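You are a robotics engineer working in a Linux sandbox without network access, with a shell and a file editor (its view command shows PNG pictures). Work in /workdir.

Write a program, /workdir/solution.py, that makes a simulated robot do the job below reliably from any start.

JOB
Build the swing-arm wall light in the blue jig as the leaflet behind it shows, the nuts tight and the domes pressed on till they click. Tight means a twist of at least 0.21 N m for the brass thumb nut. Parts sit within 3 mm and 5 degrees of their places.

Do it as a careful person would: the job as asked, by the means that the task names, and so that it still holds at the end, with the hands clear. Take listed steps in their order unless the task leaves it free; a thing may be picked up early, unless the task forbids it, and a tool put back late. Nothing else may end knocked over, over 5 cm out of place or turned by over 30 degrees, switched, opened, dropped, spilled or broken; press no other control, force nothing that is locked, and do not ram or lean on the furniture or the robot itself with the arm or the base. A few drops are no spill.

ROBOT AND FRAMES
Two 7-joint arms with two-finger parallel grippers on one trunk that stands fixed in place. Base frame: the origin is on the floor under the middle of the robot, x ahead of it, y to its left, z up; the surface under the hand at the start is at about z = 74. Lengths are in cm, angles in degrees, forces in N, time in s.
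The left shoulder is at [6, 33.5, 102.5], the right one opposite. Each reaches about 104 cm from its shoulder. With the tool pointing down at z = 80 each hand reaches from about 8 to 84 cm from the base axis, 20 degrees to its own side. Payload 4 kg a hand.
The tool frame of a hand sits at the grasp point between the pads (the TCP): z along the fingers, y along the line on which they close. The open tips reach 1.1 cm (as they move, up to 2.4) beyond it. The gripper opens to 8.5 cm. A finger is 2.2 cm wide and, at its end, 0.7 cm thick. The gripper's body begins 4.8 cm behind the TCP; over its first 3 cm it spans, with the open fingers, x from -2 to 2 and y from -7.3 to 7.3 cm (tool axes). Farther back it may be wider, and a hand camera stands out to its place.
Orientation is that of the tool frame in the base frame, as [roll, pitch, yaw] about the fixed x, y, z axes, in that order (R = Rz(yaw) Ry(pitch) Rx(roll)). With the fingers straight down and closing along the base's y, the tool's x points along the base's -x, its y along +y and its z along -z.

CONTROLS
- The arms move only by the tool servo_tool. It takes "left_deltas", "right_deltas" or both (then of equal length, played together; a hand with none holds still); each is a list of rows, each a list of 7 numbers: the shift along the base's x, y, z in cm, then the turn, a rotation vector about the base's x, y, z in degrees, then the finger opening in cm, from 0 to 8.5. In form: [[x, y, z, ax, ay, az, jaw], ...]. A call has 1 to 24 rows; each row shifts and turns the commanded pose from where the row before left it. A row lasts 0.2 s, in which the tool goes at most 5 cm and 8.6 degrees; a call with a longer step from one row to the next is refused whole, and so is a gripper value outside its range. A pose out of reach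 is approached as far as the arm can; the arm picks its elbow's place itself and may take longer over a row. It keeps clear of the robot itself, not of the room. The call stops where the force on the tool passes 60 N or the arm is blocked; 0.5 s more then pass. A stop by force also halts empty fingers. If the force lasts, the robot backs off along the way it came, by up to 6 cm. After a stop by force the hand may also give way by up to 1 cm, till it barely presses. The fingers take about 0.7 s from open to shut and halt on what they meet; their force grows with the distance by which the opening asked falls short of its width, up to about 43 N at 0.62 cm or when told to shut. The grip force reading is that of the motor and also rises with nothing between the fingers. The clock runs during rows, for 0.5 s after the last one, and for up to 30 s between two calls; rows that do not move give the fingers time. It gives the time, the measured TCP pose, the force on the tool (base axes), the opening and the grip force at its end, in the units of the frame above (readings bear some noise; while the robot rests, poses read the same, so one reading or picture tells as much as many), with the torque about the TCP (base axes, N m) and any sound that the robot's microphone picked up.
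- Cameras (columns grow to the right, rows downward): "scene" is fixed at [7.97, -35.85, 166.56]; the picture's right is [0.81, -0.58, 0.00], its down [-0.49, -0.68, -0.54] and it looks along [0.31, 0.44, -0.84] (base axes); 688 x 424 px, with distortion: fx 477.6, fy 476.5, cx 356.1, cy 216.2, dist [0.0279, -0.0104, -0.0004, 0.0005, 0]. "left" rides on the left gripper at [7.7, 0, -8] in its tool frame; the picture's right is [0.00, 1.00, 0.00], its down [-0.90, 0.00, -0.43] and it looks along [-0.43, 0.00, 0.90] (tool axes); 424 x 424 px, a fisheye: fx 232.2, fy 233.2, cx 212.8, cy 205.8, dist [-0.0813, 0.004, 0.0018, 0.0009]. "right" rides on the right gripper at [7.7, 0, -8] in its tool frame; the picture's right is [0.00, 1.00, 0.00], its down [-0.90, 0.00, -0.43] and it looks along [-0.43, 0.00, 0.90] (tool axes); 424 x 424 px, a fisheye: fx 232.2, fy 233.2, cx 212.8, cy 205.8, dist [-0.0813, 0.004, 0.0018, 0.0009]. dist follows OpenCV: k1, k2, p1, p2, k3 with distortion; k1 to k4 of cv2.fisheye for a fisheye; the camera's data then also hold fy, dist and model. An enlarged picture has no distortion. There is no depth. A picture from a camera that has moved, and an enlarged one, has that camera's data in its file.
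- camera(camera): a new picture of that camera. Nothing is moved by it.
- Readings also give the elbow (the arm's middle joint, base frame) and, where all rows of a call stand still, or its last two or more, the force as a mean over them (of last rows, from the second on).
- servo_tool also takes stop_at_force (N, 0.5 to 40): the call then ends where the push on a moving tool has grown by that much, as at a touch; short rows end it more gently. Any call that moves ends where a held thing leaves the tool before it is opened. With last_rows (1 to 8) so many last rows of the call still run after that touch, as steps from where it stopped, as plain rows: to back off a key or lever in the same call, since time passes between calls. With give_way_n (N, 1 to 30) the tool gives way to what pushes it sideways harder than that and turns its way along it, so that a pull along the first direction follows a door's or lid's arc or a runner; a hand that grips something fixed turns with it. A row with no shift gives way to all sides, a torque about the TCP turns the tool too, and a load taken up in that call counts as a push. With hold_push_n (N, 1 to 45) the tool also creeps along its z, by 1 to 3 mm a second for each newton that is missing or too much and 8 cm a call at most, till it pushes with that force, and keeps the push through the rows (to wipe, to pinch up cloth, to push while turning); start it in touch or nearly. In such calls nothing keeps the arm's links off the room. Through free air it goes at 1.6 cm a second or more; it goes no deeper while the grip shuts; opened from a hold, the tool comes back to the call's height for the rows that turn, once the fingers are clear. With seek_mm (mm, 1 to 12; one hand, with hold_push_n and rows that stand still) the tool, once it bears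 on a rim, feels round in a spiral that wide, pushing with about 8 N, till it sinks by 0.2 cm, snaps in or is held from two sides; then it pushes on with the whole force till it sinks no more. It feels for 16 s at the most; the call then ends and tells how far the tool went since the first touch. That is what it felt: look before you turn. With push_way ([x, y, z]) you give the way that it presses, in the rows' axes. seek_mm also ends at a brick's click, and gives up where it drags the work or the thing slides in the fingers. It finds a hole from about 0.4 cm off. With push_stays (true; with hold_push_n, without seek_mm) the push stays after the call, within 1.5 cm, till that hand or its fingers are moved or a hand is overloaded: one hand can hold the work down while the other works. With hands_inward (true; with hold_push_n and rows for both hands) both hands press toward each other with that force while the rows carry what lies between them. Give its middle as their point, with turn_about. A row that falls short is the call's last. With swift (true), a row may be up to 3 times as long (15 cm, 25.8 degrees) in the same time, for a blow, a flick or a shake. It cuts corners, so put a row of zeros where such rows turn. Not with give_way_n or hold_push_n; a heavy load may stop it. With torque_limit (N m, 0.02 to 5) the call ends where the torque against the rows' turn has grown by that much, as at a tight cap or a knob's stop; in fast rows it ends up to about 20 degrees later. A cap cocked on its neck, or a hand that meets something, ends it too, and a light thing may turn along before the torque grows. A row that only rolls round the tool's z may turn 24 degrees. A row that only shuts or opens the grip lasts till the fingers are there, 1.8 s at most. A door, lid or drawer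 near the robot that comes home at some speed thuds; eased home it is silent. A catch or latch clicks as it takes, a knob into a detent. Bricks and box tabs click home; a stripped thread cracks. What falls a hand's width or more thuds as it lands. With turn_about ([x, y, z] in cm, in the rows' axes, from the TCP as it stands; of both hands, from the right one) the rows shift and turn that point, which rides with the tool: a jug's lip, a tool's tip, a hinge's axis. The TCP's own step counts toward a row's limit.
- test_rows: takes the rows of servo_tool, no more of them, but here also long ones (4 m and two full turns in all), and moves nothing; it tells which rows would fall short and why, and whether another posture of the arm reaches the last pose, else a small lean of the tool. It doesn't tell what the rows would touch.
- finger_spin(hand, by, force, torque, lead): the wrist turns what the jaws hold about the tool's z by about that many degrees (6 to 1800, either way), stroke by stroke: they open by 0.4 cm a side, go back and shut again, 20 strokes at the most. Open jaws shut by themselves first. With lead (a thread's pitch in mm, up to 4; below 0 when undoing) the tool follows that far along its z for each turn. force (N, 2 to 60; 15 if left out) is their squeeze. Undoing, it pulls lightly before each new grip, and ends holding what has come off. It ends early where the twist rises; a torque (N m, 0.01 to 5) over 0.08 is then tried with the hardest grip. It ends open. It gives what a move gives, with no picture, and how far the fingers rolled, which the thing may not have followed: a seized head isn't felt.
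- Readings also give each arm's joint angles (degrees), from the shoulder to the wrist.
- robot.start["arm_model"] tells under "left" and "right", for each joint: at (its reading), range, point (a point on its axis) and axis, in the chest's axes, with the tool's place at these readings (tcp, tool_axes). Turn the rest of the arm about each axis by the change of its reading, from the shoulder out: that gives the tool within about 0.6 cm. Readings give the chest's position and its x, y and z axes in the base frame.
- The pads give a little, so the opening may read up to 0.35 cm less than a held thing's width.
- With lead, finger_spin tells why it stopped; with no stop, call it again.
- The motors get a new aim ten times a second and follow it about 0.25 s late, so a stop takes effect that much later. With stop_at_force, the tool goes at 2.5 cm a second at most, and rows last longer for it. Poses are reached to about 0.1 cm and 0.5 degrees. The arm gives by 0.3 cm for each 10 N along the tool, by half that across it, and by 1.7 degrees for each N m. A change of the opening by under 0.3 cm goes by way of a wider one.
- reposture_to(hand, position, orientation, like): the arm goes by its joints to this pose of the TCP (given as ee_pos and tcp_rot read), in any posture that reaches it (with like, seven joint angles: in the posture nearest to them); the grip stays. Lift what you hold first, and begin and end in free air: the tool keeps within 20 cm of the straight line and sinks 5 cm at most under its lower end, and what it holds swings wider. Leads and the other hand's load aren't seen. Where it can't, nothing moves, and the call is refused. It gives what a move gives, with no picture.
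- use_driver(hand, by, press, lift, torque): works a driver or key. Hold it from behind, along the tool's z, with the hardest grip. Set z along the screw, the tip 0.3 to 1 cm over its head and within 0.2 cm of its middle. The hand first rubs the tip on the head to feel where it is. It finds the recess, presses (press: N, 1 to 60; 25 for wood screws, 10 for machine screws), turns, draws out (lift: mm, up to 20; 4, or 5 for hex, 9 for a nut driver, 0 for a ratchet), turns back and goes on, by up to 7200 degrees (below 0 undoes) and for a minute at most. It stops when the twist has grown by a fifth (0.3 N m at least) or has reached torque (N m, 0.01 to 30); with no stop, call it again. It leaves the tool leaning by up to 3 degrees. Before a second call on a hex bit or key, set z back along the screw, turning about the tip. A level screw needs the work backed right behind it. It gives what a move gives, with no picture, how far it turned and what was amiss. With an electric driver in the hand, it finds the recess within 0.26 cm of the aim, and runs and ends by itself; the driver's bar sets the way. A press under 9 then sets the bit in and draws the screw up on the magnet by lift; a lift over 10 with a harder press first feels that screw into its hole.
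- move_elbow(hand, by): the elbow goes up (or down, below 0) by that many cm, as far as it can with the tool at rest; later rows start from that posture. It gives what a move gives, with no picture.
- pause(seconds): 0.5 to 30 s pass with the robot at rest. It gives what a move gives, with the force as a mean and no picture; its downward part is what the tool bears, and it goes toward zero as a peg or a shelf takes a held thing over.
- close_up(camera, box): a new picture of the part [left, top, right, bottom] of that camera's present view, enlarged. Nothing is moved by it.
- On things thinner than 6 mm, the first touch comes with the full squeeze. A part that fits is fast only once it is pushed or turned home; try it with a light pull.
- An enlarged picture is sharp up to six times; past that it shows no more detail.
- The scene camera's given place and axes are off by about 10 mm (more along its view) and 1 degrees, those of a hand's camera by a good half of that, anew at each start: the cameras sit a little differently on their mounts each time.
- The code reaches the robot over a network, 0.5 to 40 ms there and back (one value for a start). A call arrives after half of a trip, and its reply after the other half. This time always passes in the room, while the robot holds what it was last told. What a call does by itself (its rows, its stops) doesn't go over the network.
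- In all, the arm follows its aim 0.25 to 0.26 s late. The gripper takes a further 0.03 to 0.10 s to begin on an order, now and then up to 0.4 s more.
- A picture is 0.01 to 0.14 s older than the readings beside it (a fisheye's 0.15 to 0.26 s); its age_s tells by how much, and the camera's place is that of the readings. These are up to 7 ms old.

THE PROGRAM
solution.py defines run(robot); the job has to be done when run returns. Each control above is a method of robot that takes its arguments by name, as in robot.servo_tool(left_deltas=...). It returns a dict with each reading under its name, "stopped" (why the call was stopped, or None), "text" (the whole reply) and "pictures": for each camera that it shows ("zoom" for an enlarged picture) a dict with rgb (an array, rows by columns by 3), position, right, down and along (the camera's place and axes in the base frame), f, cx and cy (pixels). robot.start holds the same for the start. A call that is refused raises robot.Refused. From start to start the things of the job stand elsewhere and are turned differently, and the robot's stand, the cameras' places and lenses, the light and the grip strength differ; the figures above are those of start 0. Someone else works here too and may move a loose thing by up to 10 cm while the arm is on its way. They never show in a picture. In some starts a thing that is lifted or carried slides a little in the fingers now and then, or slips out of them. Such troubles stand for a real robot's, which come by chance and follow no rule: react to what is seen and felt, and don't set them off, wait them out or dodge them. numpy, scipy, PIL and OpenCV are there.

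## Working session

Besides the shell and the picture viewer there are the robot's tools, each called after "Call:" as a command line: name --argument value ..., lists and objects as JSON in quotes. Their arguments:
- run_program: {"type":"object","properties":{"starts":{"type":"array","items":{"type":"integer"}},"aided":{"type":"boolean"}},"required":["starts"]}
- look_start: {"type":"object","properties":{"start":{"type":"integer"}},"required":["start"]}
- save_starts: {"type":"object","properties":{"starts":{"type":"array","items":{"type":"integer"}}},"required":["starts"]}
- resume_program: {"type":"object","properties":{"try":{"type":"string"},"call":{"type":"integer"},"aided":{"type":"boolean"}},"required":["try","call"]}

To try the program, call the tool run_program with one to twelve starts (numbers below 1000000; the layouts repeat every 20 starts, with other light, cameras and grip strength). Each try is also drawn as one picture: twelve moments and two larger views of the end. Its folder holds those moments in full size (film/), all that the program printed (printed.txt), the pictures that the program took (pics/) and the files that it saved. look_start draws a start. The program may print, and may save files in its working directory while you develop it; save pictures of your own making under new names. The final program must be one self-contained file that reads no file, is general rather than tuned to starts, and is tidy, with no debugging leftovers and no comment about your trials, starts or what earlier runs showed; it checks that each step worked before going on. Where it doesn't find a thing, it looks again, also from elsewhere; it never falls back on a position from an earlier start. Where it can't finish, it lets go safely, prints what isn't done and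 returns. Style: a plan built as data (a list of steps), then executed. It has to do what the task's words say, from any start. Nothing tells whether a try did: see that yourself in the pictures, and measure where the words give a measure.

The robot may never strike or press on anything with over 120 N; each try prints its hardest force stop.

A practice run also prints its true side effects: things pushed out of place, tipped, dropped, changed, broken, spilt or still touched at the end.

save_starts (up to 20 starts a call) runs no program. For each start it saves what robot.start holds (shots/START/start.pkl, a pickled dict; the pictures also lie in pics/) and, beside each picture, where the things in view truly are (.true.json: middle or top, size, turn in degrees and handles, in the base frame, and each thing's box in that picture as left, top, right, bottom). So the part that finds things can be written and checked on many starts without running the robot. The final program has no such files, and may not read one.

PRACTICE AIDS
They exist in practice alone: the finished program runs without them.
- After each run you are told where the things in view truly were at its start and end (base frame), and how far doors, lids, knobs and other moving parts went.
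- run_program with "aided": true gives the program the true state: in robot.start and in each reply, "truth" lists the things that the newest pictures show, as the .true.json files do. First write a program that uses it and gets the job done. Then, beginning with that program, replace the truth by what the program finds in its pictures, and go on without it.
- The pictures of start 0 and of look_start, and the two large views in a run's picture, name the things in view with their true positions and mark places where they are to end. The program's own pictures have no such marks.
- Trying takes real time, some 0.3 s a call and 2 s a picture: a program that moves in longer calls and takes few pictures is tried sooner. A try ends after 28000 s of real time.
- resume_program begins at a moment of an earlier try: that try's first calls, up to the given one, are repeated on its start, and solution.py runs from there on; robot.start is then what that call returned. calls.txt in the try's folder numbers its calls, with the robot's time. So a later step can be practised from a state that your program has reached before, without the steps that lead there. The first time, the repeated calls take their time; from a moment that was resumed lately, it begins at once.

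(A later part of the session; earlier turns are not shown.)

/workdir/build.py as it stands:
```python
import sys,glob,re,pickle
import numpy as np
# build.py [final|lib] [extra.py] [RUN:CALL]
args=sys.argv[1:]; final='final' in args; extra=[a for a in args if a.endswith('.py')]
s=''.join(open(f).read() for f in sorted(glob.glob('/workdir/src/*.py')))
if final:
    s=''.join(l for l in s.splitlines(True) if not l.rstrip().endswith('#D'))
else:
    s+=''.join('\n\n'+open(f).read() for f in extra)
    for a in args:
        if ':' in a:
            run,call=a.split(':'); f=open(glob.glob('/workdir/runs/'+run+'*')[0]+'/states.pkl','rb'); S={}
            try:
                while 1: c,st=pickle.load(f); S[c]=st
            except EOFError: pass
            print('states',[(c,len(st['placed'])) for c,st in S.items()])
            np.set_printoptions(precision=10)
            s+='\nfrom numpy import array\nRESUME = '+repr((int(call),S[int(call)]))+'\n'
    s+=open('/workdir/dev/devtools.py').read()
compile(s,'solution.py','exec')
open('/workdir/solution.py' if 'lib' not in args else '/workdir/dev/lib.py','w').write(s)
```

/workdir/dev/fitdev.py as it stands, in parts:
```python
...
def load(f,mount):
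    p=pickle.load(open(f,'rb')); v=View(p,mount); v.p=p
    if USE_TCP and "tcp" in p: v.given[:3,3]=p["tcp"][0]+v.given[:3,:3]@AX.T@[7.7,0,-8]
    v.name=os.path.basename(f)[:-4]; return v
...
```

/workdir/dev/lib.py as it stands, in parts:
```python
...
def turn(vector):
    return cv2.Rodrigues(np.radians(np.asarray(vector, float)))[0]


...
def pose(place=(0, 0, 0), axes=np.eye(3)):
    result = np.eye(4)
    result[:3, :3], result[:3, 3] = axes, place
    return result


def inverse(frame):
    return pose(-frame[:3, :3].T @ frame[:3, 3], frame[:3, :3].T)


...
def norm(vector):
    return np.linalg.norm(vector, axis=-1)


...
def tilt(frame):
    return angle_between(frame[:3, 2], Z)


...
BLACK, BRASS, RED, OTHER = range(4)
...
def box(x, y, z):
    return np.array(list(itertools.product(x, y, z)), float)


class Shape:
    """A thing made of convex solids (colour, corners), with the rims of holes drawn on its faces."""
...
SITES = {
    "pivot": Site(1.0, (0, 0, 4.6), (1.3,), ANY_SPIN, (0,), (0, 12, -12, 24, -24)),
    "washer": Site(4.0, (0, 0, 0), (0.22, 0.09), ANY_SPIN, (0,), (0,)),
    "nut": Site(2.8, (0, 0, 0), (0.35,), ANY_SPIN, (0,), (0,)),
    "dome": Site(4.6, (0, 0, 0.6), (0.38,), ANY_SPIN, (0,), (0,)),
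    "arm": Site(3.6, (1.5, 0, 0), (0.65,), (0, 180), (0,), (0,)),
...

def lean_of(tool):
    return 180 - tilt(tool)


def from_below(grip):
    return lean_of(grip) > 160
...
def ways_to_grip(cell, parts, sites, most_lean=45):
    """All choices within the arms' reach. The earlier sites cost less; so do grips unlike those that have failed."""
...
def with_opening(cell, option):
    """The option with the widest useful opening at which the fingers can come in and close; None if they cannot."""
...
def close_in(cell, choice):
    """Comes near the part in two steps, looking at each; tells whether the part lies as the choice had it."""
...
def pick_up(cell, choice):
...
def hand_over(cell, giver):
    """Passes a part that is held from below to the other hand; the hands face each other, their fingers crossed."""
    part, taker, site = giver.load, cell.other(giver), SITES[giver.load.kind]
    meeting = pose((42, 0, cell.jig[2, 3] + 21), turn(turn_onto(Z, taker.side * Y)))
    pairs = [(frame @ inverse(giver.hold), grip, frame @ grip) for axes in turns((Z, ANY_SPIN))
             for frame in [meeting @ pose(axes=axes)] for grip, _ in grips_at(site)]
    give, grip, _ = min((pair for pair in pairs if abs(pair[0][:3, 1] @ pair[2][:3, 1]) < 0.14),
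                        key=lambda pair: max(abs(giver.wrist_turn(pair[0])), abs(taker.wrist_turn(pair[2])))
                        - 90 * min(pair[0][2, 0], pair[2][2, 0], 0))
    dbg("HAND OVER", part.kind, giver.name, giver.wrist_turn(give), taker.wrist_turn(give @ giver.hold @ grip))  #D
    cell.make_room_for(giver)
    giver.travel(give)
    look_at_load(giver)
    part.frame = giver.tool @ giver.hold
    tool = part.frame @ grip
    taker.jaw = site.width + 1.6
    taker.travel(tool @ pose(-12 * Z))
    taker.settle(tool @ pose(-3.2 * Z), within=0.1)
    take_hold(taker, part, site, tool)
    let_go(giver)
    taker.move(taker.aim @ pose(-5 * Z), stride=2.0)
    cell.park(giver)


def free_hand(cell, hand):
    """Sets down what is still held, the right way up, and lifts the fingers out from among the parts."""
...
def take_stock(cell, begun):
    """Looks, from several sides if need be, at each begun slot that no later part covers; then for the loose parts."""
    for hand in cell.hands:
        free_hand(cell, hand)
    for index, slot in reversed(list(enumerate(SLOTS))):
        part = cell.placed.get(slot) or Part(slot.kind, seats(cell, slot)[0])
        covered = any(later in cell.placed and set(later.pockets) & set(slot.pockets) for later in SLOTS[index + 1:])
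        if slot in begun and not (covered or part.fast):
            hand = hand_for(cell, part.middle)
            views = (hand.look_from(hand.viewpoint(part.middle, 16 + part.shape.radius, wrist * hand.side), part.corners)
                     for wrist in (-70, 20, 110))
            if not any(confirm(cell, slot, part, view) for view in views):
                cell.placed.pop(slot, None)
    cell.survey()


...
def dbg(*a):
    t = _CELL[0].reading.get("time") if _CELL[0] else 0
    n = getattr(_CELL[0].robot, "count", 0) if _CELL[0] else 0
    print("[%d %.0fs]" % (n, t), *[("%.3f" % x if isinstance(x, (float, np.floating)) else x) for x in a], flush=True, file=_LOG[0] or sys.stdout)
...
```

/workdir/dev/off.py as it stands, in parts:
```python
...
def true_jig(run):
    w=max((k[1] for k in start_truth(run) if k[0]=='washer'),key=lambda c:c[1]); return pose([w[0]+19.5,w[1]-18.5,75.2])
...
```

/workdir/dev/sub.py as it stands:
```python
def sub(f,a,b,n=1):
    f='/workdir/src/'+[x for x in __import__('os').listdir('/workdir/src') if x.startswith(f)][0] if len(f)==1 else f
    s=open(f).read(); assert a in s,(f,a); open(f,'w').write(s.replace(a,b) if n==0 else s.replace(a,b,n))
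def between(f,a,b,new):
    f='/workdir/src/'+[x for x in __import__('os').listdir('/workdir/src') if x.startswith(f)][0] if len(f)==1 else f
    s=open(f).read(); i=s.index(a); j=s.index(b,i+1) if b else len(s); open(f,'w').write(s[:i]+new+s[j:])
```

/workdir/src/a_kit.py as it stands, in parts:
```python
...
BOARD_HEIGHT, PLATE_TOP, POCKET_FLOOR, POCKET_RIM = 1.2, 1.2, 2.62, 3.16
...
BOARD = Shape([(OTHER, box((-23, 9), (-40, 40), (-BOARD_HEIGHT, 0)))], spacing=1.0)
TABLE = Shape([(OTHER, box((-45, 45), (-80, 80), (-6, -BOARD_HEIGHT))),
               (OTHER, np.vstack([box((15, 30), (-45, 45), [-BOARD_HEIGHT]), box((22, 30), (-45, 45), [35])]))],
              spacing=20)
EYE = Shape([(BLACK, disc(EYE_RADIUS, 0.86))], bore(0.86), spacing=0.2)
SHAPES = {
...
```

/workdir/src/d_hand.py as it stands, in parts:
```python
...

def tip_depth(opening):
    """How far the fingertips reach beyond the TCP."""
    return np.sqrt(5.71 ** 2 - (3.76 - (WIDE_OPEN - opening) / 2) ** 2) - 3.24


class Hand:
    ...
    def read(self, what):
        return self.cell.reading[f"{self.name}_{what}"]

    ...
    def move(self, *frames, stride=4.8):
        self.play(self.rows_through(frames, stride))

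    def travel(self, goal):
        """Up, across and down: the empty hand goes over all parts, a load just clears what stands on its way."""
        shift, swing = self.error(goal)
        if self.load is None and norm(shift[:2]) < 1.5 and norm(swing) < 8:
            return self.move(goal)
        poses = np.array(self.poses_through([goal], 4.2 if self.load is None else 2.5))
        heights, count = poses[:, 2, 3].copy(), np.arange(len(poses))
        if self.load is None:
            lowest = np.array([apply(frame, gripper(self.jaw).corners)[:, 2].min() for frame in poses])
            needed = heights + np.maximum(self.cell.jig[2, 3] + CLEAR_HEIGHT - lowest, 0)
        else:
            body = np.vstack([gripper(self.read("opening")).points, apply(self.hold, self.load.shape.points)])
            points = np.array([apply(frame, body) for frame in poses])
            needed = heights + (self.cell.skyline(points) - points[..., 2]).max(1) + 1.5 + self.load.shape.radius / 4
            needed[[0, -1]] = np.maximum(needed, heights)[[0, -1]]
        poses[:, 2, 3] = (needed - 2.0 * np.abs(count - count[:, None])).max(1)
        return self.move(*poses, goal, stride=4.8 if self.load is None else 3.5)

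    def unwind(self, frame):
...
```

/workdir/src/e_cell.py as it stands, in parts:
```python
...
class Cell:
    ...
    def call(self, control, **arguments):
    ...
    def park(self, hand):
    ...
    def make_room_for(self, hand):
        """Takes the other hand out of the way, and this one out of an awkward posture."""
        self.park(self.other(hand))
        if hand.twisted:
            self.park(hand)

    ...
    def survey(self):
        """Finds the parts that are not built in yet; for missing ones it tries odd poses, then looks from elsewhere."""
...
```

```bash
cd /workdir; cat > /tmp/p1.py <<'EOF'
exec(open('/workdir/dev/sub.py').read())
sub('d','''        return self.move(*poses, goal, stride=4.8 if self.load is None else 3.5)
''','''        frames, leaning = [*poses, goal], max(lean_of(self.aim), lean_of(goal)) > 35
        size = 4 if leaning else len(frames)
        for first in range(0, len(frames), size):
            self.move(*frames[first:first + size], stride=4.8 if self.load is None else 3.5)
            self.raise_elbow()

    def raise_elbow(self):
        """Keeps the elbow from swinging out and down, where it could meet the furniture."""
        _, aside, up = self.read("elbow") - self.shoulder
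        if aside * self.side > 15 and up < 22:
            with contextlib.suppress(Trouble):
                self.cell.call("move_elbow", hand=self.name, by=15)
            dbg("   elbow", self.name, aside, up, "->", self.read("elbow") - self.shoulder)  #D
''')
sub('d','''        if self.load is None and norm(shift[:2]) < 1.5 and norm(swing) < 8:
            return self.move(goal)
''','''        if self.load is None and norm(shift[:2]) < 1.5 and norm(swing) < 8:
            self.move(goal)
            return
''')
sub('f','''def lean_of(tool):
    return 180 - tilt(tool)


''','')
sub('d','''def tip_depth(''','''def lean_of(tool):
    return 180 - tilt(tool)


def tip_depth(''')
sub('g','''    cell.make_room_for(giver)
    giver.travel(give)
''','''    for hand in cell.hands:
        cell.park(hand)
    giver.travel(give)
''')
sub('/workdir/src/a_kit.py','''TABLE = Shape([(OTHER, box((-45, 45), (-80, 80), (-6, -BOARD_HEIGHT))),
               (OTHER, np.vstack([box((15, 30), (-45, 45), [-BOARD_HEIGHT]), box((22, 30), (-45, 45), [35])]))],
              spacing=20)
''','''# The table, the leaflet behind the jig and the cabinet at the table's right end.
TABLE = Shape([(OTHER, box((-45, 45), (-80, 80), (-6, -BOARD_HEIGHT))),
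               (OTHER, np.vstack([box((15, 30), (-45, 45), [-BOARD_HEIGHT]), box((22, 30), (-45, 45), [35])])),
               (OTHER, box((-80, -15), (-110, -57), (-6, 27)))], spacing=20)
''')
EOF
python3 /tmp/p1.py; python3 build.py lib; cat > /tmp/j.py <<'EOF'
exec(open('/workdir/dev/off.py').read())
for s in range(20):
    print(s, true_jig('x_start%d'%s)[:3,3].round(1), end='; ')
EOF
python3 /tmp/j.py; ls dev; cat runs/020_start0/printed.txt | tail -20
```

```text
0 [56.5  9.5 75.2]; 1 [46.5  4.5 75.2]; 2 [46.5 -0.5 75.2]; 3 [61.5 -5.5 75.2]; 4 [46.5 -0.5 75.2]; 5 [56.5  9.5 75.2]; 6 [51.5 -5.5 75.2]; 7 [56.5  4.5 75.2]; 8 [56.5  4.5 75.2]; 9 [46.5 -5.5 75.2]; 10 [56.5  9.5 75.2]; 11 [51.5 -5.5 75.2]; 12 [61.5  9.5 75.2]; 13 [56.5 -0.5 75.2]; 14 [56.5 -0.5 75.2]; 15 [56.5 -5.5 75.2]; 16 [61.5  9.5 75.2]; 17 [56.5  4.5 75.2]; 18 [61.5  4.5 75.2]; 19 [51.5  4.5 75.2]; c1.py
c2.py
c3.py
c4.py
cal1.py
d1.py
devtools.py
e1.py
e2.py
e3.py
f1.py
fitdev.py
g1.py
g2.py
h1.py
lib.py
lib0.py
off.py
r1.py
r2.py
r3.py
s1.py
s2.py
s3.py
s4.py
s5.py
sub.py
t1.py
t2.py
t3.py
t4.py
vf.py
x_flip.py
x_p1.py
x_p2.py
x_p3.py
x_p4.py
x_survey.py
x_t.py
x_w.py
turn a part over: stopped in row 17 (right hand): the arm was blocked (upper arm on something outside); the commanded pose is now the measured one
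turn a part over: stopped in row 17 (right hand): the arm was blocked (upper arm on something outside); the commanded pose is now the measured one
Traceback (most recent call last):
  File "solution.py", line 1904, in run
    _run(rec)
    ~~~~^^^^^
  File "solution.py", line 1810, in run
    flip_test(cell, kind, only)
    ~~~~~~~~~^^^^^^^^^^^^^^^^^^
  File "solution.py", line 1781, in flip_test
    choice = next(filter(None, (with_opening(cell, o) for o in options)))
StopIteration
```

```bash
cd /workdir; python3 - <<'EOF'
import pickle
for s in (0,3,6):
    d=pickle.load(open(f'shots/{s}/start.pkl','rb')); print(s,d['left_ee_pos'])
EOF
cat > dev/x_flip.py <<'EOF'
def flip_test(cell, kind):
    parts = [p for p in cell.loose if p.kind == kind and tilt(p.frame) < 40]
    options = sorted(ways_to_grip(cell, parts, [SITES[kind]]), key=lambda o: o.cost)
    choice = next(filter(None, (with_opening(cell, o) for o in options)), None)
    if choice is None: return
    hand = choice.hand; cell.make_room_for(hand)
    if not close_in(cell, choice): return
    pick_up(cell, choice)
    about = pose(hand.site.point)
    hand.hold = hand.hold @ about @ pose(axes=turn(180 * X)) @ inverse(about)
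    global look_at_load
    keep, look_at_load = look_at_load, lambda *a: None
    try:
        free_hand(cell, hand)
    finally:
        look_at_load = keep
    for h in cell.hands: cell.park(h)

_work = work
def work(cell):
    p = np.array(cell.robot.start["left_ee_pos"])
    if any(norm(p - q) < 0.02 for q in FLIP_STARTS):
        for kind in ("nut", "dome"):
            try:
                flip_test(cell, kind)
            except Trouble as why:
                print(kind, why); dbg("TROUBLE", why)
                for h in cell.hands: free_hand(cell, h)
            cell.survey()
        dbg("FLIPPED")
    _work(cell)
EOF
python3 - <<'EOF'
import pickle
L=[pickle.load(open(f'/workdir/shots/{s}/start.pkl','rb'))['left_ee_pos'] for s in (0,3)]
open('/workdir/dev/x_flip.py','a').write('FLIP_STARTS = %r\n'%[list(map(float,l)) for l in L])
EOF
tail -1 dev/x_flip.py; python3 build.py dev/x_flip.py
```

```text
0 [48.52, 24.48, 104.9]
3 [44.8, 10.39, 106.15]
6 [53.35, 10.28, 100.92]
FLIP_STARTS = [[48.52, 24.48, 104.9], [44.8, 10.39, 106.15]]
```

Call:
run_program --starts '[0,3,4,11,19,21,22,26,27,32,33,35]' --aided true

```text
start 0: the program ran to its end; ended at 1875 s after 1341 calls; force stops 0; side effects: none; picture: runs/021_start0/film.png
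truly, at the start (base frame, cm): short twin-rod arm middle [50.3, 36.0, 76.1], turned -180.0 degrees; short twin-rod arm middle [50.3, -17.0, 76.1], turned -180.0 degrees; black wall bracket middle [57.6, 49.4, 76.5], turned 150.0 degrees; black lamp head middle [47.5, -28.5, 77.0], turned 143.0 degrees; flat-sided brass pivot middle [43.4, 42.3, 78.3], turned -7.0 degrees; red friction washer middle [37.0, 28.0, 76.6], turned -90.0 degrees; flat-sided brass pivot middle [43.7, 20.7, 78.3], turned -90.0 degrees; red friction washer middle [37.0, 20.7, 76.6], turned -90.0 degrees; flat-sided brass pivot middle [43.7, 13.4, 78.3], turned -90.0 degrees; red friction washer middle [37.0, 13.4, 76.6], turned -90.0 degrees; brass thumb nut middle [34.9, 7.1, 75.8], turned 77.0 degrees; brass dome middle [43.5, 5.6, 76.3], turned -90.0 degrees; brass thumb nut middle [36.7, -1.7, 75.8], turned -90.0 degrees; brass dome middle [43.5, -1.7, 76.3], turned -90.0 degrees; brass thumb nut middle [36.7, -9.0, 75.8], turned -90.0 degrees; brass dome middle [43.5, -9.0, 76.3], turned -90.0 degrees
truly, at the end (base frame, cm): short twin-rod arm middle [55.6, 17.8, 79.4], turned 115.0 degrees; short twin-rod arm middle [55.5, 1.2, 81.6], turned -115.0 degrees; black wall bracket middle [54.7, 26.7, 81.6], turned -91.0 degrees; black lamp head middle [56.2, -7.7, 79.4], turned -90.0 degrees; flat-sided brass pivot middle [59.5, 9.5, 81.0], turned -92.0 degrees; red friction washer middle [51.5, 26.7, 80.5], turned -92.0 degrees; flat-sided brass pivot middle [51.5, 26.7, 81.0], turned -93.0 degrees; red friction washer middle [59.4, 9.5, 80.5], turned -91.0 degrees; flat-sided brass pivot middle [51.4, -7.7, 81.0], turned -93.0 degrees; red friction washer middle [51.4, -7.6,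 80.5], turned -92.0 degrees; brass thumb nut middle [51.5, 26.7, 83.1], turned 64.0 degrees; brass dome middle [51.5, 26.7, 83.8], turned -93.0 degrees; brass thumb nut middle [59.5, 9.5, 83.1], turned -107.0 degrees; brass dome middle [51.4, -7.7, 83.8], turned -90.0 degrees; brass thumb nut middle [51.4, -7.7, 83.1], turned -110.0 degrees; brass dome middle [41.1, 5.5, 76.3], turned 136.0 degrees
put on the nut (middle): the nut slides over the thread, so it is upside down
put on the dome (middle): the left hand fell short
put on the dome (middle): the left hand fell short
put on the dome (middle): the left hand fell short
put on the dome (middle): the left hand fell short
put on the dome (middle): the left hand fell short
put on the dome (middle): the left hand fell short
put on the dome (middle): the left hand fell short
not done: put on the dome (middle)
not done: press the dome (middle)
real time 2366 s, cpu 162 s, 214 views

start 3: the program ran to its end; ended at 1940 s after 1371 calls; force stops 0; side effects: none; picture: runs/021_start3/film.png
truly, at the start (base frame, cm): short twin-rod arm middle [55.3, 21.0, 76.1], turned -180.0 degrees; short twin-rod arm middle [55.3, -32.0, 76.1], turned -180.0 degrees; black wall bracket middle [58.2, 33.2, 77.1], turned 72.0 degrees; black lamp head middle [58.0, -51.1, 76.4], turned -18.0 degrees; flat-sided brass pivot middle [39.2, 22.2, 78.3], turned -68.0 degrees; red friction washer middle [42.0, 13.0, 76.6], turned -90.0 degrees; flat-sided brass pivot middle [48.4, 34.1, 78.3], turned -92.0 degrees; red friction washer middle [42.0, 5.7, 76.6], turned -90.0 degrees; flat-sided brass pivot middle [48.7, -1.6, 78.3], turned -90.0 degrees; red friction washer middle [42.0, -1.6, 76.6], turned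 -90.0 degrees; brass thumb nut middle [40.0, -9.7, 75.8], turned 33.0 degrees; brass dome middle [48.5, -9.4, 76.3], turned -90.0 degrees; brass thumb nut middle [41.7, -16.7, 75.8], turned -90.0 degrees; brass dome middle [48.5, -16.7, 76.3], turned -90.0 degrees; brass thumb nut middle [41.7, -24.0, 75.8], turned -90.0 degrees; brass dome middle [48.5, -24.0, 76.3], turned -90.0 degrees
truly, at the end (base frame, cm): short twin-rod arm middle [60.7, 2.9, 79.4], turned 115.0 degrees; short twin-rod arm middle [60.6, -13.7, 81.6], turned -115.0 degrees; black wall bracket middle [59.8, 11.7, 81.6], turned -91.0 degrees; black lamp head middle [61.3, -22.6, 79.4], turned -90.0 degrees; flat-sided brass pivot middle [56.5, 11.8, 81.0], turned -93.0 degrees; red friction washer middle [56.6, 11.8, 80.5], turned -87.0 degrees; flat-sided brass pivot middle [64.5, -5.5, 81.0], turned -92.0 degrees; red friction washer middle [64.5, -5.4, 80.5], turned -90.0 degrees; flat-sided brass pivot middle [56.5, -22.6, 81.0], turned -93.0 degrees; red friction washer middle [56.4, -22.6, 80.5], turned -87.0 degrees; brass thumb nut middle [64.5, -5.5, 83.1], turned 78.0 degrees; brass dome middle [48.5, -9.4, 76.3], turned -90.0 degrees; brass thumb nut middle [56.5, 11.8, 83.1], turned -108.0 degrees; brass dome middle [56.5, -22.6, 83.8], turned -91.0 degrees; brass thumb nut middle [56.5, -22.6, 83.1], turned -104.0 degrees; brass dome middle [56.1, 22.7, 76.3], turned 165.0 degrees
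put on the nut (left): the nut slides over the thread, so it is upside down
put on the nut (left): the nut has slipped out of the fingers
put on the dome (left): the left hand fell short
put on the dome (left): the left hand fell short
put on the dome (left): the left hand fell short
put on the dome (left): the left hand fell short
put on the dome (left): the left hand fell short
put on the dome (left): the dome does not go down into its place
press the dome (left): the dome is not on the nut
put on the dome (left): the left hand fell short
not done: put on the dome (left)
not done: press the dome (left)
not done: put on the dome (middle)
not done: press the dome (middle)
real time 2376 s, cpu 140 s, 219 views

start 4: the program ran to its end; ended at 1197 s after 713 calls; force stops 0; side effects: none; picture: runs/021_start4/film.png
truly, at the start (base frame, cm): short twin-rod arm middle [40.3, 26.0, 76.1], turned 180.0 degrees; short twin-rod arm middle [36.5, -27.3, 76.1], turned 178.0 degrees; black wall bracket middle [39.2, 37.9, 76.6], turned -169.0 degrees; black lamp head middle [43.3, -39.8, 76.7], turned -34.0 degrees; flat-sided brass pivot middle [21.7, 25.6, 77.8], turned -32.0 degrees; red friction washer middle [27.0, 18.0, 76.6], turned -90.0 degrees; flat-sided brass pivot middle [28.8, 35.5, 78.3], turned 155.0 degrees; red friction washer middle [27.0, 10.7, 76.6], turned -90.0 degrees; flat-sided brass pivot middle [33.7, 3.4, 78.3], turned -90.0 degrees; red friction washer middle [27.0, 3.4, 76.6], turned -90.0 degrees; brass thumb nut middle [26.7, -4.4, 75.8], turned -90.0 degrees; brass dome middle [33.5, -4.4, 76.3], turned -90.0 degrees; brass thumb nut middle [26.7, -10.1, 75.8], turned -67.0 degrees; brass dome middle [33.5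, -11.7, 76.3], turned -90.0 degrees; brass thumb nut middle [27.6, -20.8, 75.8], turned -137.0 degrees; brass dome middle [33.5, -19.0, 76.3], turned -90.0 degrees
truly, at the end (base frame, cm): short twin-rod arm middle [45.7, 7.9, 79.4], turned 115.0 degrees; short twin-rod arm middle [45.6, -8.8, 81.6], turned -115.0 degrees; black wall bracket middle [44.8, 16.7, 81.6], turned -91.0 degrees; black lamp head middle [46.3, -17.7, 79.4], turned -90.0 degrees; flat-sided brass pivot middle [49.5, -0.5, 81.0], turned -93.0 degrees; red friction washer middle [49.5, -0.5, 80.5], turned -88.0 degrees; flat-sided brass pivot middle [41.5, 16.8, 81.0], turned 87.0 degrees; red friction washer middle [41.6, 16.8, 80.5], turned -91.0 degrees; flat-sided brass pivot middle [41.5, -17.7, 81.0], turned -93.0 degrees; red friction washer middle [41.5, -17.7, 80.5], turned -91.0 degrees; brass thumb nut middle [41.5, 16.8, 83.1], turned -105.0 degrees; brass dome middle [41.5, 16.8, 83.8], turned -94.0 degrees; brass thumb nut middle [41.5, -17.7, 83.1], turned -83.0 degrees; brass dome middle [49.5, -0.5, 83.8], turned -91.0 degrees; brass thumb nut middle [49.5, -0.5, 83.1], turned -152.0 degrees; brass dome middle [41.5, -17.7, 83.8], turned -95.0 degrees
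put on the pivot (left): the pivot is not where it was
real time 1846 s, cpu 77 s, 99 views

start 11: the program ran to its end; ended at 959 s after 650 calls; force stops 0; side effects: none; picture: runs/021_start11/film.png
truly, at the start (base frame, cm): short twin-rod arm middle [45.3, 21.0, 76.1], turned -180.0 degrees; short twin-rod arm middle [45.3, -32.0, 76.1], turned -180.0 degrees; black wall bracket middle [43.6, 33.7, 76.6], turned -140.0 degrees; black lamp head middle [51.4, -45.0, 77.3], turned -136.0 degrees; flat-sided brass pivot middle [26.2, 20.3, 77.6], turned -94.0 degrees; red friction washer middle [32.0, 13.0, 76.6], turned -90.0 degrees; flat-sided brass pivot middle [38.7, 5.7, 78.3], turned -90.0 degrees; red friction washer middle [32.0, 5.7, 76.6], turned -90.0 degrees; flat-sided brass pivot middle [33.7, 28.3, 78.3], turned -74.0 degrees; red friction washer middle [32.0, -1.6, 76.6], turned -90.0 degrees; brass thumb nut middle [31.7, -9.4, 75.8], turned -90.0 degrees; brass dome middle [38.5, -9.4, 76.3], turned -90.0 degrees; brass thumb nut middle [31.7, -16.7, 75.8], turned -90.0 degrees; brass dome middle [38.5, -16.7, 76.3], turned -90.0 degrees; brass thumb nut middle [31.7, -24.0, 75.8], turned -90.0 degrees; brass dome middle [38.5, -24.0, 76.3], turned -90.0 degrees
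truly, at the end (base frame, cm): short twin-rod arm middle [50.6, 2.9, 79.4], turned 115.0 degrees; short twin-rod arm middle [50.5, -13.7, 81.6], turned -115.0 degrees; black wall bracket middle [49.6, 11.7, 81.6], turned -91.0 degrees; black lamp head middle [51.3, -22.6, 79.4], turned -90.0 degrees; flat-sided brass pivot middle [54.5, -5.4, 81.0], turned 88.0 degrees; red friction washer middle [46.5, 11.7, 80.5], turned -91.0 degrees; flat-sided brass pivot middle [46.5, -22.6, 81.0], turned -92.0 degrees; red friction washer middle [54.4, -5.4, 80.5], turned -91.0 degrees; flat-sided brass pivot middle [46.5, 11.7, 81.0], turned -92.0 degrees; red friction washer middle [46.5, -22.6, 80.5], turned -89.0 degrees; brass thumb nut middle [46.5, 11.7, 83.1], turned -108.0 degrees; brass dome middle [46.5, 11.7, 83.8], turned -85.0 degrees; brass thumb nut middle [46.5, -22.6, 83.1], turned -111.0 degrees; brass dome middle [54.5, -5.4, 83.8], turned -89.0 degrees; brass thumb nut middle [54.5, -5.4, 83.1], turned -101.0 degrees; brass dome middle [46.5, -22.6, 83.8], turned -86.0 degrees
real time 1567 s, cpu 42 s, 85 views

start 19: the program ran to its end; ended at 1127 s after 695 calls; force stops 0; side effects: none; picture: runs/021_start19/film.png
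truly, at the start (base frame, cm): short twin-rod arm middle [45.3, 31.0, 76.1], turned -180.0 degrees; short twin-rod arm middle [45.3, -22.0, 76.1], turned -180.0 degrees; black wall bracket middle [49.0, 43.5, 76.5], turned 158.0 degrees; black lamp head middle [47.3, -33.2, 77.4], turned 175.0 degrees; flat-sided brass pivot middle [26.4, 31.4, 77.6], turned 90.0 degrees; red friction washer middle [32.0, 23.0, 76.6], turned -90.0 degrees; flat-sided brass pivot middle [38.7, 15.7, 78.3], turned -90.0 degrees; red friction washer middle [32.0, 15.7, 76.6], turned -90.0 degrees; flat-sided brass pivot middle [38.7, 8.4, 78.3], turned -90.0 degrees; red friction washer middle [32.0, 8.4, 76.6], turned -90.0 degrees; brass thumb nut middle [31.7, 0.6, 75.8], turned -90.0 degrees; brass dome middle [38.5, 0.6, 76.3], turned -90.0 degrees; brass thumb nut middle [31.7, -6.7, 75.8], turned -90.0 degrees; brass dome middle [38.5, -6.7, 76.3], turned -90.0 degrees; brass thumb nut middle [31.7, -14.0, 75.8], turned -90.0 degrees; brass dome middle [38.5, -14.0, 76.3], turned -90.0 degrees
truly, at the end (base frame, cm): short twin-rod arm middle [50.5, 12.8, 79.4], turned 115.0 degrees; short twin-rod arm middle [50.5, -3.8, 81.6], turned -115.0 degrees; black wall bracket middle [49.6, 21.7, 81.6], turned -91.0 degrees; black lamp head middle [51.2, -12.6, 79.4], turned -89.0 degrees; flat-sided brass pivot middle [54.4, 4.5, 81.0], turned 87.0 degrees; red friction washer middle [54.4, 4.5, 80.5], turned -87.0 degrees; flat-sided brass pivot middle [46.5, 21.7, 81.0], turned -93.0 degrees; red friction washer middle [46.4, 21.8, 80.5], turned -88.0 degrees; flat-sided brass pivot middle [46.4, -12.7, 81.0], turned -92.0 degrees; red friction washer middle [46.4, -12.7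, 80.5], turned -91.0 degrees; brass thumb nut middle [46.5, 21.7, 83.1], turned -108.0 degrees; brass dome middle [46.5, 21.7, 83.8], turned -79.0 degrees; brass thumb nut middle [46.4, -12.7, 83.1], turned -102.0 degrees; brass dome middle [54.4, 4.5, 83.8], turned -89.0 degrees; brass thumb nut middle [54.4, 4.5, 83.1], turned -103.0 degrees; brass dome middle [46.4, -12.7, 83.8], turned -85.0 degrees
put on the nut (right): the nut is not where it was
real time 1798 s, cpu 62 s, 100 views

start 21: the program ran to its end; ended at 1116 s after 740 calls; force stops 0; side effects: none; picture: runs/021_start21/film.png
truly, at the start (base frame, cm): short twin-rod arm middle [40.3, 31.0, 76.1], turned -180.0 degrees; short twin-rod arm middle [40.3, -22.0, 76.1], turned -180.0 degrees; black wall bracket middle [46.9, 42.9, 76.7], turned -152.0 degrees; black lamp head middle [43.7, -34.0, 76.6], turned 135.0 degrees; flat-sided brass pivot middle [33.7, 23.0, 78.3], turned -90.0 degrees; red friction washer middle [27.0, 23.0, 76.6], turned -90.0 degrees; flat-sided brass pivot middle [33.7, 15.7, 78.3], turned -90.0 degrees; red friction washer middle [27.0, 15.7, 76.6], turned -90.0 degrees; flat-sided brass pivot middle [33.7, 8.4, 78.3], turned -90.0 degrees; red friction washer middle [27.0, 8.4, 76.6], turned -90.0 degrees; brass thumb nut middle [25.7, 2.5, 75.8], turned 14.0 degrees; brass dome middle [32.7, 1.6, 76.3], turned -169.0 degrees; brass thumb nut middle [26.7, -6.7, 75.8], turned -90.0 degrees; brass dome middle [33.5, -6.7, 76.3], turned -90.0 degrees; brass thumb nut middle [26.7, -14.0, 75.8], turned -90.0 degrees; brass dome middle [33.5, -14.0, 76.3], turned -90.0 degrees
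truly, at the end (base frame, cm): short twin-rod arm middle [45.6, 12.8, 79.4], turned 115.0 degrees; short twin-rod arm middle [45.6, -3.8, 81.6], turned -115.0 degrees; black wall bracket middle [44.6, 21.7, 81.6], turned -91.0 degrees; black lamp head middle [46.3, -12.7, 79.4], turned -90.0 degrees; flat-sided brass pivot middle [41.5, 21.7, 81.0], turned -93.0 degrees; red friction washer middle [49.5, 4.5, 80.5], turned -93.0 degrees; flat-sided brass pivot middle [49.5, 4.5, 81.0], turned -93.0 degrees; red friction washer middle [41.4, 21.7, 80.5], turned -90.0 degrees; flat-sided brass pivot middle [41.5, -12.7, 81.0], turned -92.0 degrees; red friction washer middle [41.5, -12.7, 80.5], turned -86.0 degrees; brass thumb nut middle [41.5, 21.7, 83.1], turned 0.0 degrees; brass dome middle [41.5, 21.7, 83.8], turned -165.0 degrees; brass thumb nut middle [41.5, -12.7, 83.1], turned -105.0 degrees; brass dome middle [49.5, 4.5, 83.8], turned -93.0 degrees; brass thumb nut middle [49.5, 4.5, 83.1], turned -106.0 degrees; brass dome middle [41.5, -12.7, 83.8], turned -90.0 degrees
put on the arm (left and middle): the arm has slipped out of the fingers
real time 1763 s, cpu 63 s, 102 views

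start 22: the program ran to its end; ended at 960 s after 646 calls; force stops 0; side effects: none; picture: runs/021_start22/film.png
truly, at the start (base frame, cm): short twin-rod arm middle [40.3, 26.0, 76.1], turned -180.0 degrees; short twin-rod arm middle [40.3, -27.0, 76.1], turned -180.0 degrees; black wall bracket middle [37.2, 38.8, 76.5], turned -55.0 degrees; black lamp head middle [34.0, -38.2, 77.1], turned -96.0 degrees; flat-sided brass pivot middle [33.7, 18.0, 78.3], turned -90.0 degrees; red friction washer middle [27.0, 18.0, 76.6], turned -90.0 degrees; flat-sided brass pivot middle [33.7, 10.7, 78.3], turned -90.0 degrees; red friction washer middle [27.0, 10.7, 76.6], turned -90.0 degrees; flat-sided brass pivot middle [33.7, 3.4, 78.3], turned -90.0 degrees; red friction washer middle [27.0, 3.4, 76.6], turned -90.0 degrees; brass thumb nut middle [26.7, -4.4, 75.8], turned -90.0 degrees; brass dome middle [33.5, -4.4, 76.3], turned -90.0 degrees; brass thumb nut middle [26.7, -11.7, 75.8], turned -90.0 degrees; brass dome middle [33.5, -11.7, 76.3], turned -90.0 degrees; brass thumb nut middle [26.7, -19.0, 75.8], turned -90.0 degrees; brass dome middle [33.5, -19.0, 76.3], turned -90.0 degrees
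truly, at the end (base frame, cm): short twin-rod arm middle [45.6, 8.0, 79.4], turned 115.0 degrees; short twin-rod arm middle [45.6, -8.7, 81.6], turned -115.0 degrees; black wall bracket middle [44.7, 16.8, 81.6], turned -91.0 degrees; black lamp head middle [46.3, -17.6, 79.4], turned -90.0 degrees; flat-sided brass pivot middle [41.5, 16.8, 81.0], turned -92.0 degrees; red friction washer middle [49.5, -0.4, 80.5], turned -93.0 degrees; flat-sided brass pivot middle [49.5, -0.4, 81.0], turned -93.0 degrees; red friction washer middle [41.5, 16.9, 80.5], turned -105.0 degrees; flat-sided brass pivot middle [41.5, -17.6, 81.0], turned -93.0 degrees; red friction washer middle [41.4, -17.6, 80.5], turned -90.0 degrees; brass thumb nut middle [41.5, 16.8, 83.1], turned -107.0 degrees; brass dome middle [41.5, 16.8, 83.8], turned -89.0 degrees; brass thumb nut middle [41.5, -17.6, 83.1], turned -104.0 degrees; brass dome middle [41.5, -17.6, 83.8], turned -91.0 degrees; brass thumb nut middle [49.5, -0.4, 83.1], turned -106.0 degrees; brass dome middle [49.5, -0.4, 83.8], turned -83.0 degrees
real time 1658 s, cpu 55 s, 88 views

start 26: the program ran to its end; ended at 1066 s after 706 calls; force stops 0; side effects: none; picture: runs/021_start26/film.png
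truly, at the start (base frame, cm): short twin-rod arm middle [45.3, 21.0, 76.1], turned -180.0 degrees; short twin-rod arm middle [45.3, -32.0, 76.1], turned -180.0 degrees; black wall bracket middle [44.8, 32.3, 77.1], turned 97.0 degrees; black lamp head middle [49.3, -45.4, 76.9], turned 171.0 degrees; flat-sided brass pivot middle [38.9, 14.1, 78.3], turned 77.0 degrees; red friction washer middle [32.0, 13.0, 76.6], turned -90.0 degrees; flat-sided brass pivot middle [26.2, -3.3, 77.1], turned -94.0 degrees; red friction washer middle [32.0, 5.7, 76.6], turned -90.0 degrees; flat-sided brass pivot middle [39.1, 5.3, 78.3], turned -5.0 degrees; red friction washer middle [32.0, -1.6, 76.6], turned -90.0 degrees; brass thumb nut middle [31.7, -9.4, 75.8], turned -90.0 degrees; brass dome middle [38.5, -9.4, 76.3], turned -90.0 degrees; brass thumb nut middle [31.7, -16.7, 75.8], turned -90.0 degrees; brass dome middle [38.5, -16.7, 76.3], turned -90.0 degrees; brass thumb nut middle [31.7, -24.0, 75.8], turned -90.0 degrees; brass dome middle [38.5, -24.0, 76.3], turned -90.0 degrees
truly, at the end (base frame, cm): short twin-rod arm middle [50.7, 2.9, 79.4], turned 115.0 degrees; short twin-rod arm middle [50.6, -13.8, 81.6], turned -115.0 degrees; black wall bracket middle [49.8, 11.7, 81.6], turned -91.0 degrees; black lamp head middle [51.3, -22.6, 79.4], turned -90.0 degrees; flat-sided brass pivot middle [46.5, 11.8, 81.0], turned 88.0 degrees; red friction washer middle [46.6, 11.7, 80.5], turned -90.0 degrees; flat-sided brass pivot middle [46.5, -22.7, 81.0], turned -91.0 degrees; red friction washer middle [54.5, -5.5, 80.5], turned -87.0 degrees; flat-sided brass pivot middle [54.5, -5.4, 81.0], turned -93.0 degrees; red friction washer middle [46.5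, -22.6, 80.5], turned -90.0 degrees; brass thumb nut middle [46.5, 11.8, 83.1], turned -107.0 degrees; brass dome middle [46.5, 11.8, 83.8], turned -86.0 degrees; brass thumb nut middle [46.5, -22.7, 83.1], turned -107.0 degrees; brass dome middle [54.5, -5.4, 83.8], turned -88.0 degrees; brass thumb nut middle [54.5, -5.4, 83.1], turned -104.0 degrees; brass dome middle [46.5, -22.7, 83.8], turned -93.0 degrees
put on the pivot (left): the pivot is not where it was
real time 1712 s, cpu 85 s, 100 views

start 27: the program ran to its end; ended at 1034 s after 663 calls; force stops 0; side effects: none; picture: runs/021_start27/film.png
truly, at the start (base frame, cm): short twin-rod arm middle [50.3, 31.0, 76.1], turned -180.0 degrees; short twin-rod arm middle [50.3, -22.0, 76.1], turned -180.0 degrees; black wall bracket middle [54.9, 46.8, 76.5], turned -136.0 degrees; black lamp head middle [60.7, -43.7, 76.0], turned -90.0 degrees; flat-sided brass pivot middle [44.0, 39.5, 78.3], turned 106.0 degrees; red friction washer middle [37.0, 23.0, 76.6], turned -90.0 degrees; flat-sided brass pivot middle [43.7, 15.7, 78.3], turned -90.0 degrees; red friction washer middle [37.0, 15.7, 76.6], turned -90.0 degrees; flat-sided brass pivot middle [43.7, 8.4, 78.3], turned -90.0 degrees; red friction washer middle [37.0, 8.4, 76.6], turned -90.0 degrees; brass thumb nut middle [36.7, 0.6, 75.8], turned -90.0 degrees; brass dome middle [43.5, 0.6, 76.3], turned -90.0 degrees; brass thumb nut middle [35.1, -5.6, 75.8], turned -124.0 degrees; brass dome middle [43.5, -6.7, 76.3], turned -90.0 degrees; brass thumb nut middle [36.7, -14.0, 75.8], turned -90.0 degrees; brass dome middle [43.5, -14.0, 76.3], turned -90.0 degrees
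truly, at the end (base frame, cm): short twin-rod arm middle [55.6, 12.8, 79.4], turned 115.0 degrees; short twin-rod arm middle [55.6, -3.9, 81.6], turned -115.0 degrees; black wall bracket middle [54.7, 21.7, 81.6], turned -90.0 degrees; black lamp head middle [56.3, -12.7, 79.4], turned 91.0 degrees; flat-sided brass pivot middle [59.5, 4.4, 81.0], turned 87.0 degrees; red friction washer middle [51.5, 21.7, 80.5], turned -94.0 degrees; flat-sided brass pivot middle [51.5, 21.6, 81.0], turned -92.0 degrees; red friction washer middle [59.4, 4.4, 80.5], turned -89.0 degrees; flat-sided brass pivot middle [51.5, -12.7, 81.0], turned -93.0 degrees; red friction washer middle [51.5, -12.7, 80.5], turned -91.0 degrees; brass thumb nut middle [51.5, 21.6, 83.1], turned -108.0 degrees; brass dome middle [51.5, 21.6, 83.8], turned -90.0 degrees; brass thumb nut middle [59.5, 4.4, 83.1], turned -141.0 degrees; brass dome middle [59.5, 4.4, 83.8], turned -98.0 degrees; brass thumb nut middle [51.5, -12.7, 83.1], turned -107.0 degrees; brass dome middle [51.5, -12.7, 83.8], turned -96.0 degrees
real time 1747 s, cpu 50 s, 86 views

start 32: the program ran to its end; ended at 1253 s after 857 calls; force stops 0; side effects: none; picture: runs/021_start32/film.png
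truly, at the start (base frame, cm): short twin-rod arm middle [55.3, 36.0, 76.1], turned -180.0 degrees; short twin-rod arm middle [55.3, -17.0, 76.1], turned -180.0 degrees; black wall bracket middle [55.7, 44.5, 78.0], turned -90.0 degrees; black lamp head middle [66.6, -30.9, 76.5], turned 16.0 degrees; flat-sided brass pivot middle [58.4, 52.3, 77.1], turned 47.0 degrees; red friction washer middle [42.0, 28.0, 76.6], turned -90.0 degrees; flat-sided brass pivot middle [39.1, 34.3, 78.3], turned -113.0 degrees; red friction washer middle [42.0, 20.7, 76.6], turned -90.0 degrees; flat-sided brass pivot middle [48.7, 13.4, 78.3], turned -90.0 degrees; red friction washer middle [42.0, 13.4, 76.6], turned -90.0 degrees; brass thumb nut middle [41.7, 5.6, 75.8], turned -90.0 degrees; brass dome middle [48.5, 5.6, 76.3], turned -90.0 degrees; brass thumb nut middle [41.7, -1.7, 75.8], turned -90.0 degrees; brass dome middle [48.5, -1.7, 76.3], turned -90.0 degrees; brass thumb nut middle [41.7, -9.0, 75.8], turned -90.0 degrees; brass dome middle [48.5, -9.0, 76.3], turned -90.0 degrees
truly, at the end (base frame, cm): short twin-rod arm middle [60.6, 17.8, 79.4], turned 115.0 degrees; short twin-rod arm middle [60.6, 1.2, 81.6], turned -115.0 degrees; black wall bracket middle [59.7, 26.7, 81.6], turned -90.0 degrees; black lamp head middle [61.3, -7.6, 79.4], turned -89.0 degrees; flat-sided brass pivot middle [64.5, 9.5, 81.0], turned 87.0 degrees; red friction washer middle [56.5, 26.7, 80.5], turned -92.0 degrees; flat-sided brass pivot middle [56.5, 26.7, 81.0], turned -92.0 degrees; red friction washer middle [64.5, 9.4, 80.5], turned -94.0 degrees; flat-sided brass pivot middle [56.5, -7.7, 81.0], turned -93.0 degrees; red friction washer middle [56.4, -7.7,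 80.5], turned -88.0 degrees; brass thumb nut middle [56.5, 26.7, 83.1], turned -110.0 degrees; brass dome middle [56.5, 26.7, 83.8], turned -86.0 degrees; brass thumb nut middle [56.5, -7.7, 83.1], turned -107.0 degrees; brass dome middle [64.5, 9.5, 83.8], turned -85.0 degrees; brass thumb nut middle [64.5, 9.5, 83.1], turned -52.0 degrees; brass dome middle [56.5, -7.7, 83.8], turned -94.0 degrees
put on the nut (right): the nut is not where it was
tighten the nut (right): the nut is not seen down on the eye
put on the nut (left): the nut cannot be made out in the fingers
put on the nut (middle): the nut cannot be made out in the fingers
real time 1933 s, cpu 76 s, 145 views

start 33: the program ran to its end; ended at 1020 s after 694 calls; force stops 0; side effects: none; picture: runs/021_start33/film.png
truly, at the start (base frame, cm): short twin-rod arm middle [50.3, 26.0, 76.1], turned -180.0 degrees; short twin-rod arm middle [50.3, -27.0, 76.1], turned -180.0 degrees; black wall bracket middle [55.1, 41.4, 76.5], turned -115.0 degrees; black lamp head middle [57.1, -40.8, 77.2], turned -139.0 degrees; flat-sided brass pivot middle [43.7, 18.0, 78.3], turned -90.0 degrees; red friction washer middle [37.0, 18.0, 76.6], turned -90.0 degrees; flat-sided brass pivot middle [43.7, 10.7, 78.3], turned -90.0 degrees; red friction washer middle [37.0, 10.7, 76.6], turned -90.0 degrees; flat-sided brass pivot middle [43.7, 3.4, 78.3], turned -90.0 degrees; red friction washer middle [37.0, 3.4, 76.6], turned -90.0 degrees; brass thumb nut middle [36.7, -4.4, 75.8], turned -90.0 degrees; brass dome middle [43.5, -4.4, 76.3], turned -90.0 degrees; brass thumb nut middle [36.7, -11.7, 75.8], turned -90.0 degrees; brass dome middle [43.5, -11.7, 76.3], turned -90.0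 degrees; brass thumb nut middle [38.1, -17.8, 75.8], turned 99.0 degrees; brass dome middle [43.5, -19.0, 76.3], turned -90.0 degrees
truly, at the end (base frame, cm): short twin-rod arm middle [55.6, 7.9, 79.4], turned 115.0 degrees; short twin-rod arm middle [55.6, -8.7, 81.6], turned -115.0 degrees; black wall bracket middle [54.7, 16.7, 81.6], turned -91.0 degrees; black lamp head middle [56.3, -17.6, 79.4], turned -90.0 degrees; flat-sided brass pivot middle [51.5, 16.7, 81.0], turned -92.0 degrees; red friction washer middle [51.5, 16.7, 80.5], turned -88.0 degrees; flat-sided brass pivot middle [59.5, -0.4, 81.0], turned -93.0 degrees; red friction washer middle [59.6, -0.4, 80.5], turned -90.0 degrees; flat-sided brass pivot middle [51.5, -17.6, 81.0], turned -93.0 degrees; red friction washer middle [51.5, -17.6, 80.5], turned -91.0 degrees; brass thumb nut middle [51.5, 16.7, 83.1], turned -105.0 degrees; brass dome middle [51.5, 16.7, 83.8], turned -93.0 degrees; brass thumb nut middle [59.5, -0.4, 83.1], turned -108.0 degrees; brass dome middle [59.5, -0.4, 83.8], turned -85.0 degrees; brass thumb nut middle [51.5, -17.6, 83.1], turned 81.0 degrees; brass dome middle [51.5, -17.6, 83.8], turned -93.0 degrees
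put on the arm (right and middle): the arm has slipped out of the fingers
real time 1704 s, cpu 55 s, 101 views

start 35: the program ran to its end; ended at 1038 s after 682 calls; force stops 0; side effects: none; picture: runs/021_start35/film.png
truly, at the start (base frame, cm): short twin-rod arm middle [50.3, 21.0, 76.1], turned -180.0 degrees; short twin-rod arm middle [50.3, -32.0, 76.1], turned -180.0 degrees; black wall bracket middle [39.0, 31.7, 77.1], turned -107.0 degrees; black lamp head middle [53.1, -47.4, 76.5], turned -124.0 degrees; flat-sided brass pivot middle [43.7, 13.0, 78.3], turned -90.0 degrees; red friction washer middle [37.0, 13.0, 76.6], turned -90.0 degrees; flat-sided brass pivot middle [53.8, 31.4, 78.3], turned -81.0 degrees; red friction washer middle [37.0, 5.7, 76.6], turned -90.0 degrees; flat-sided brass pivot middle [43.7, -1.6, 78.3], turned -90.0 degrees; red friction washer middle [37.0, -1.6, 76.6], turned -90.0 degrees; brass thumb nut middle [35.4, -9.1, 75.8], turned -104.0 degrees; brass dome middle [43.5, -9.4, 76.3], turned -90.0 degrees; brass thumb nut middle [36.7, -16.7, 75.8], turned -90.0 degrees; brass dome middle [43.5, -16.7, 76.3], turned -90.0 degrees; brass thumb nut middle [36.7, -24.0, 75.8], turned -90.0 degrees; brass dome middle [43.5, -24.0, 76.3], turned -90.0 degrees
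truly, at the end (base frame, cm): short twin-rod arm middle [55.6, 2.9, 79.4], turned 115.0 degrees; short twin-rod arm middle [55.6, -13.8, 81.6], turned -115.0 degrees; black wall bracket middle [54.7, 11.7, 81.6], turned -91.0 degrees; black lamp head middle [56.3, -22.6, 79.4], turned -89.0 degrees; flat-sided brass pivot middle [51.5, 11.7, 81.0], turned -93.0 degrees; red friction washer middle [51.6, 11.7, 80.5], turned -89.0 degrees; flat-sided brass pivot middle [59.5, -5.4, 81.0], turned -93.0 degrees; red friction washer middle [59.4, -5.5, 80.5], turned -89.0 degrees; flat-sided brass pivot middle [51.5, -22.7, 81.0], turned -92.0 degrees; red friction washer middle [51.4, -22.7, 80.5], turned 156.0 degrees; brass thumb nut middle [51.5, 11.7, 83.1], turned -114.0 degrees; brass dome middle [51.5, 11.7, 83.8], turned -92.0 degrees; brass thumb nut middle [59.5, -5.4, 83.1], turned -109.0 degrees; brass dome middle [59.5, -5.4, 83.8], turned -91.0 degrees; brass thumb nut middle [51.5, -22.7, 83.1], turned -106.0 degrees; brass dome middle [51.5, -22.7, 83.8], turned -86.0 degrees
real time 1708 s, cpu 49 s, 88 views
```

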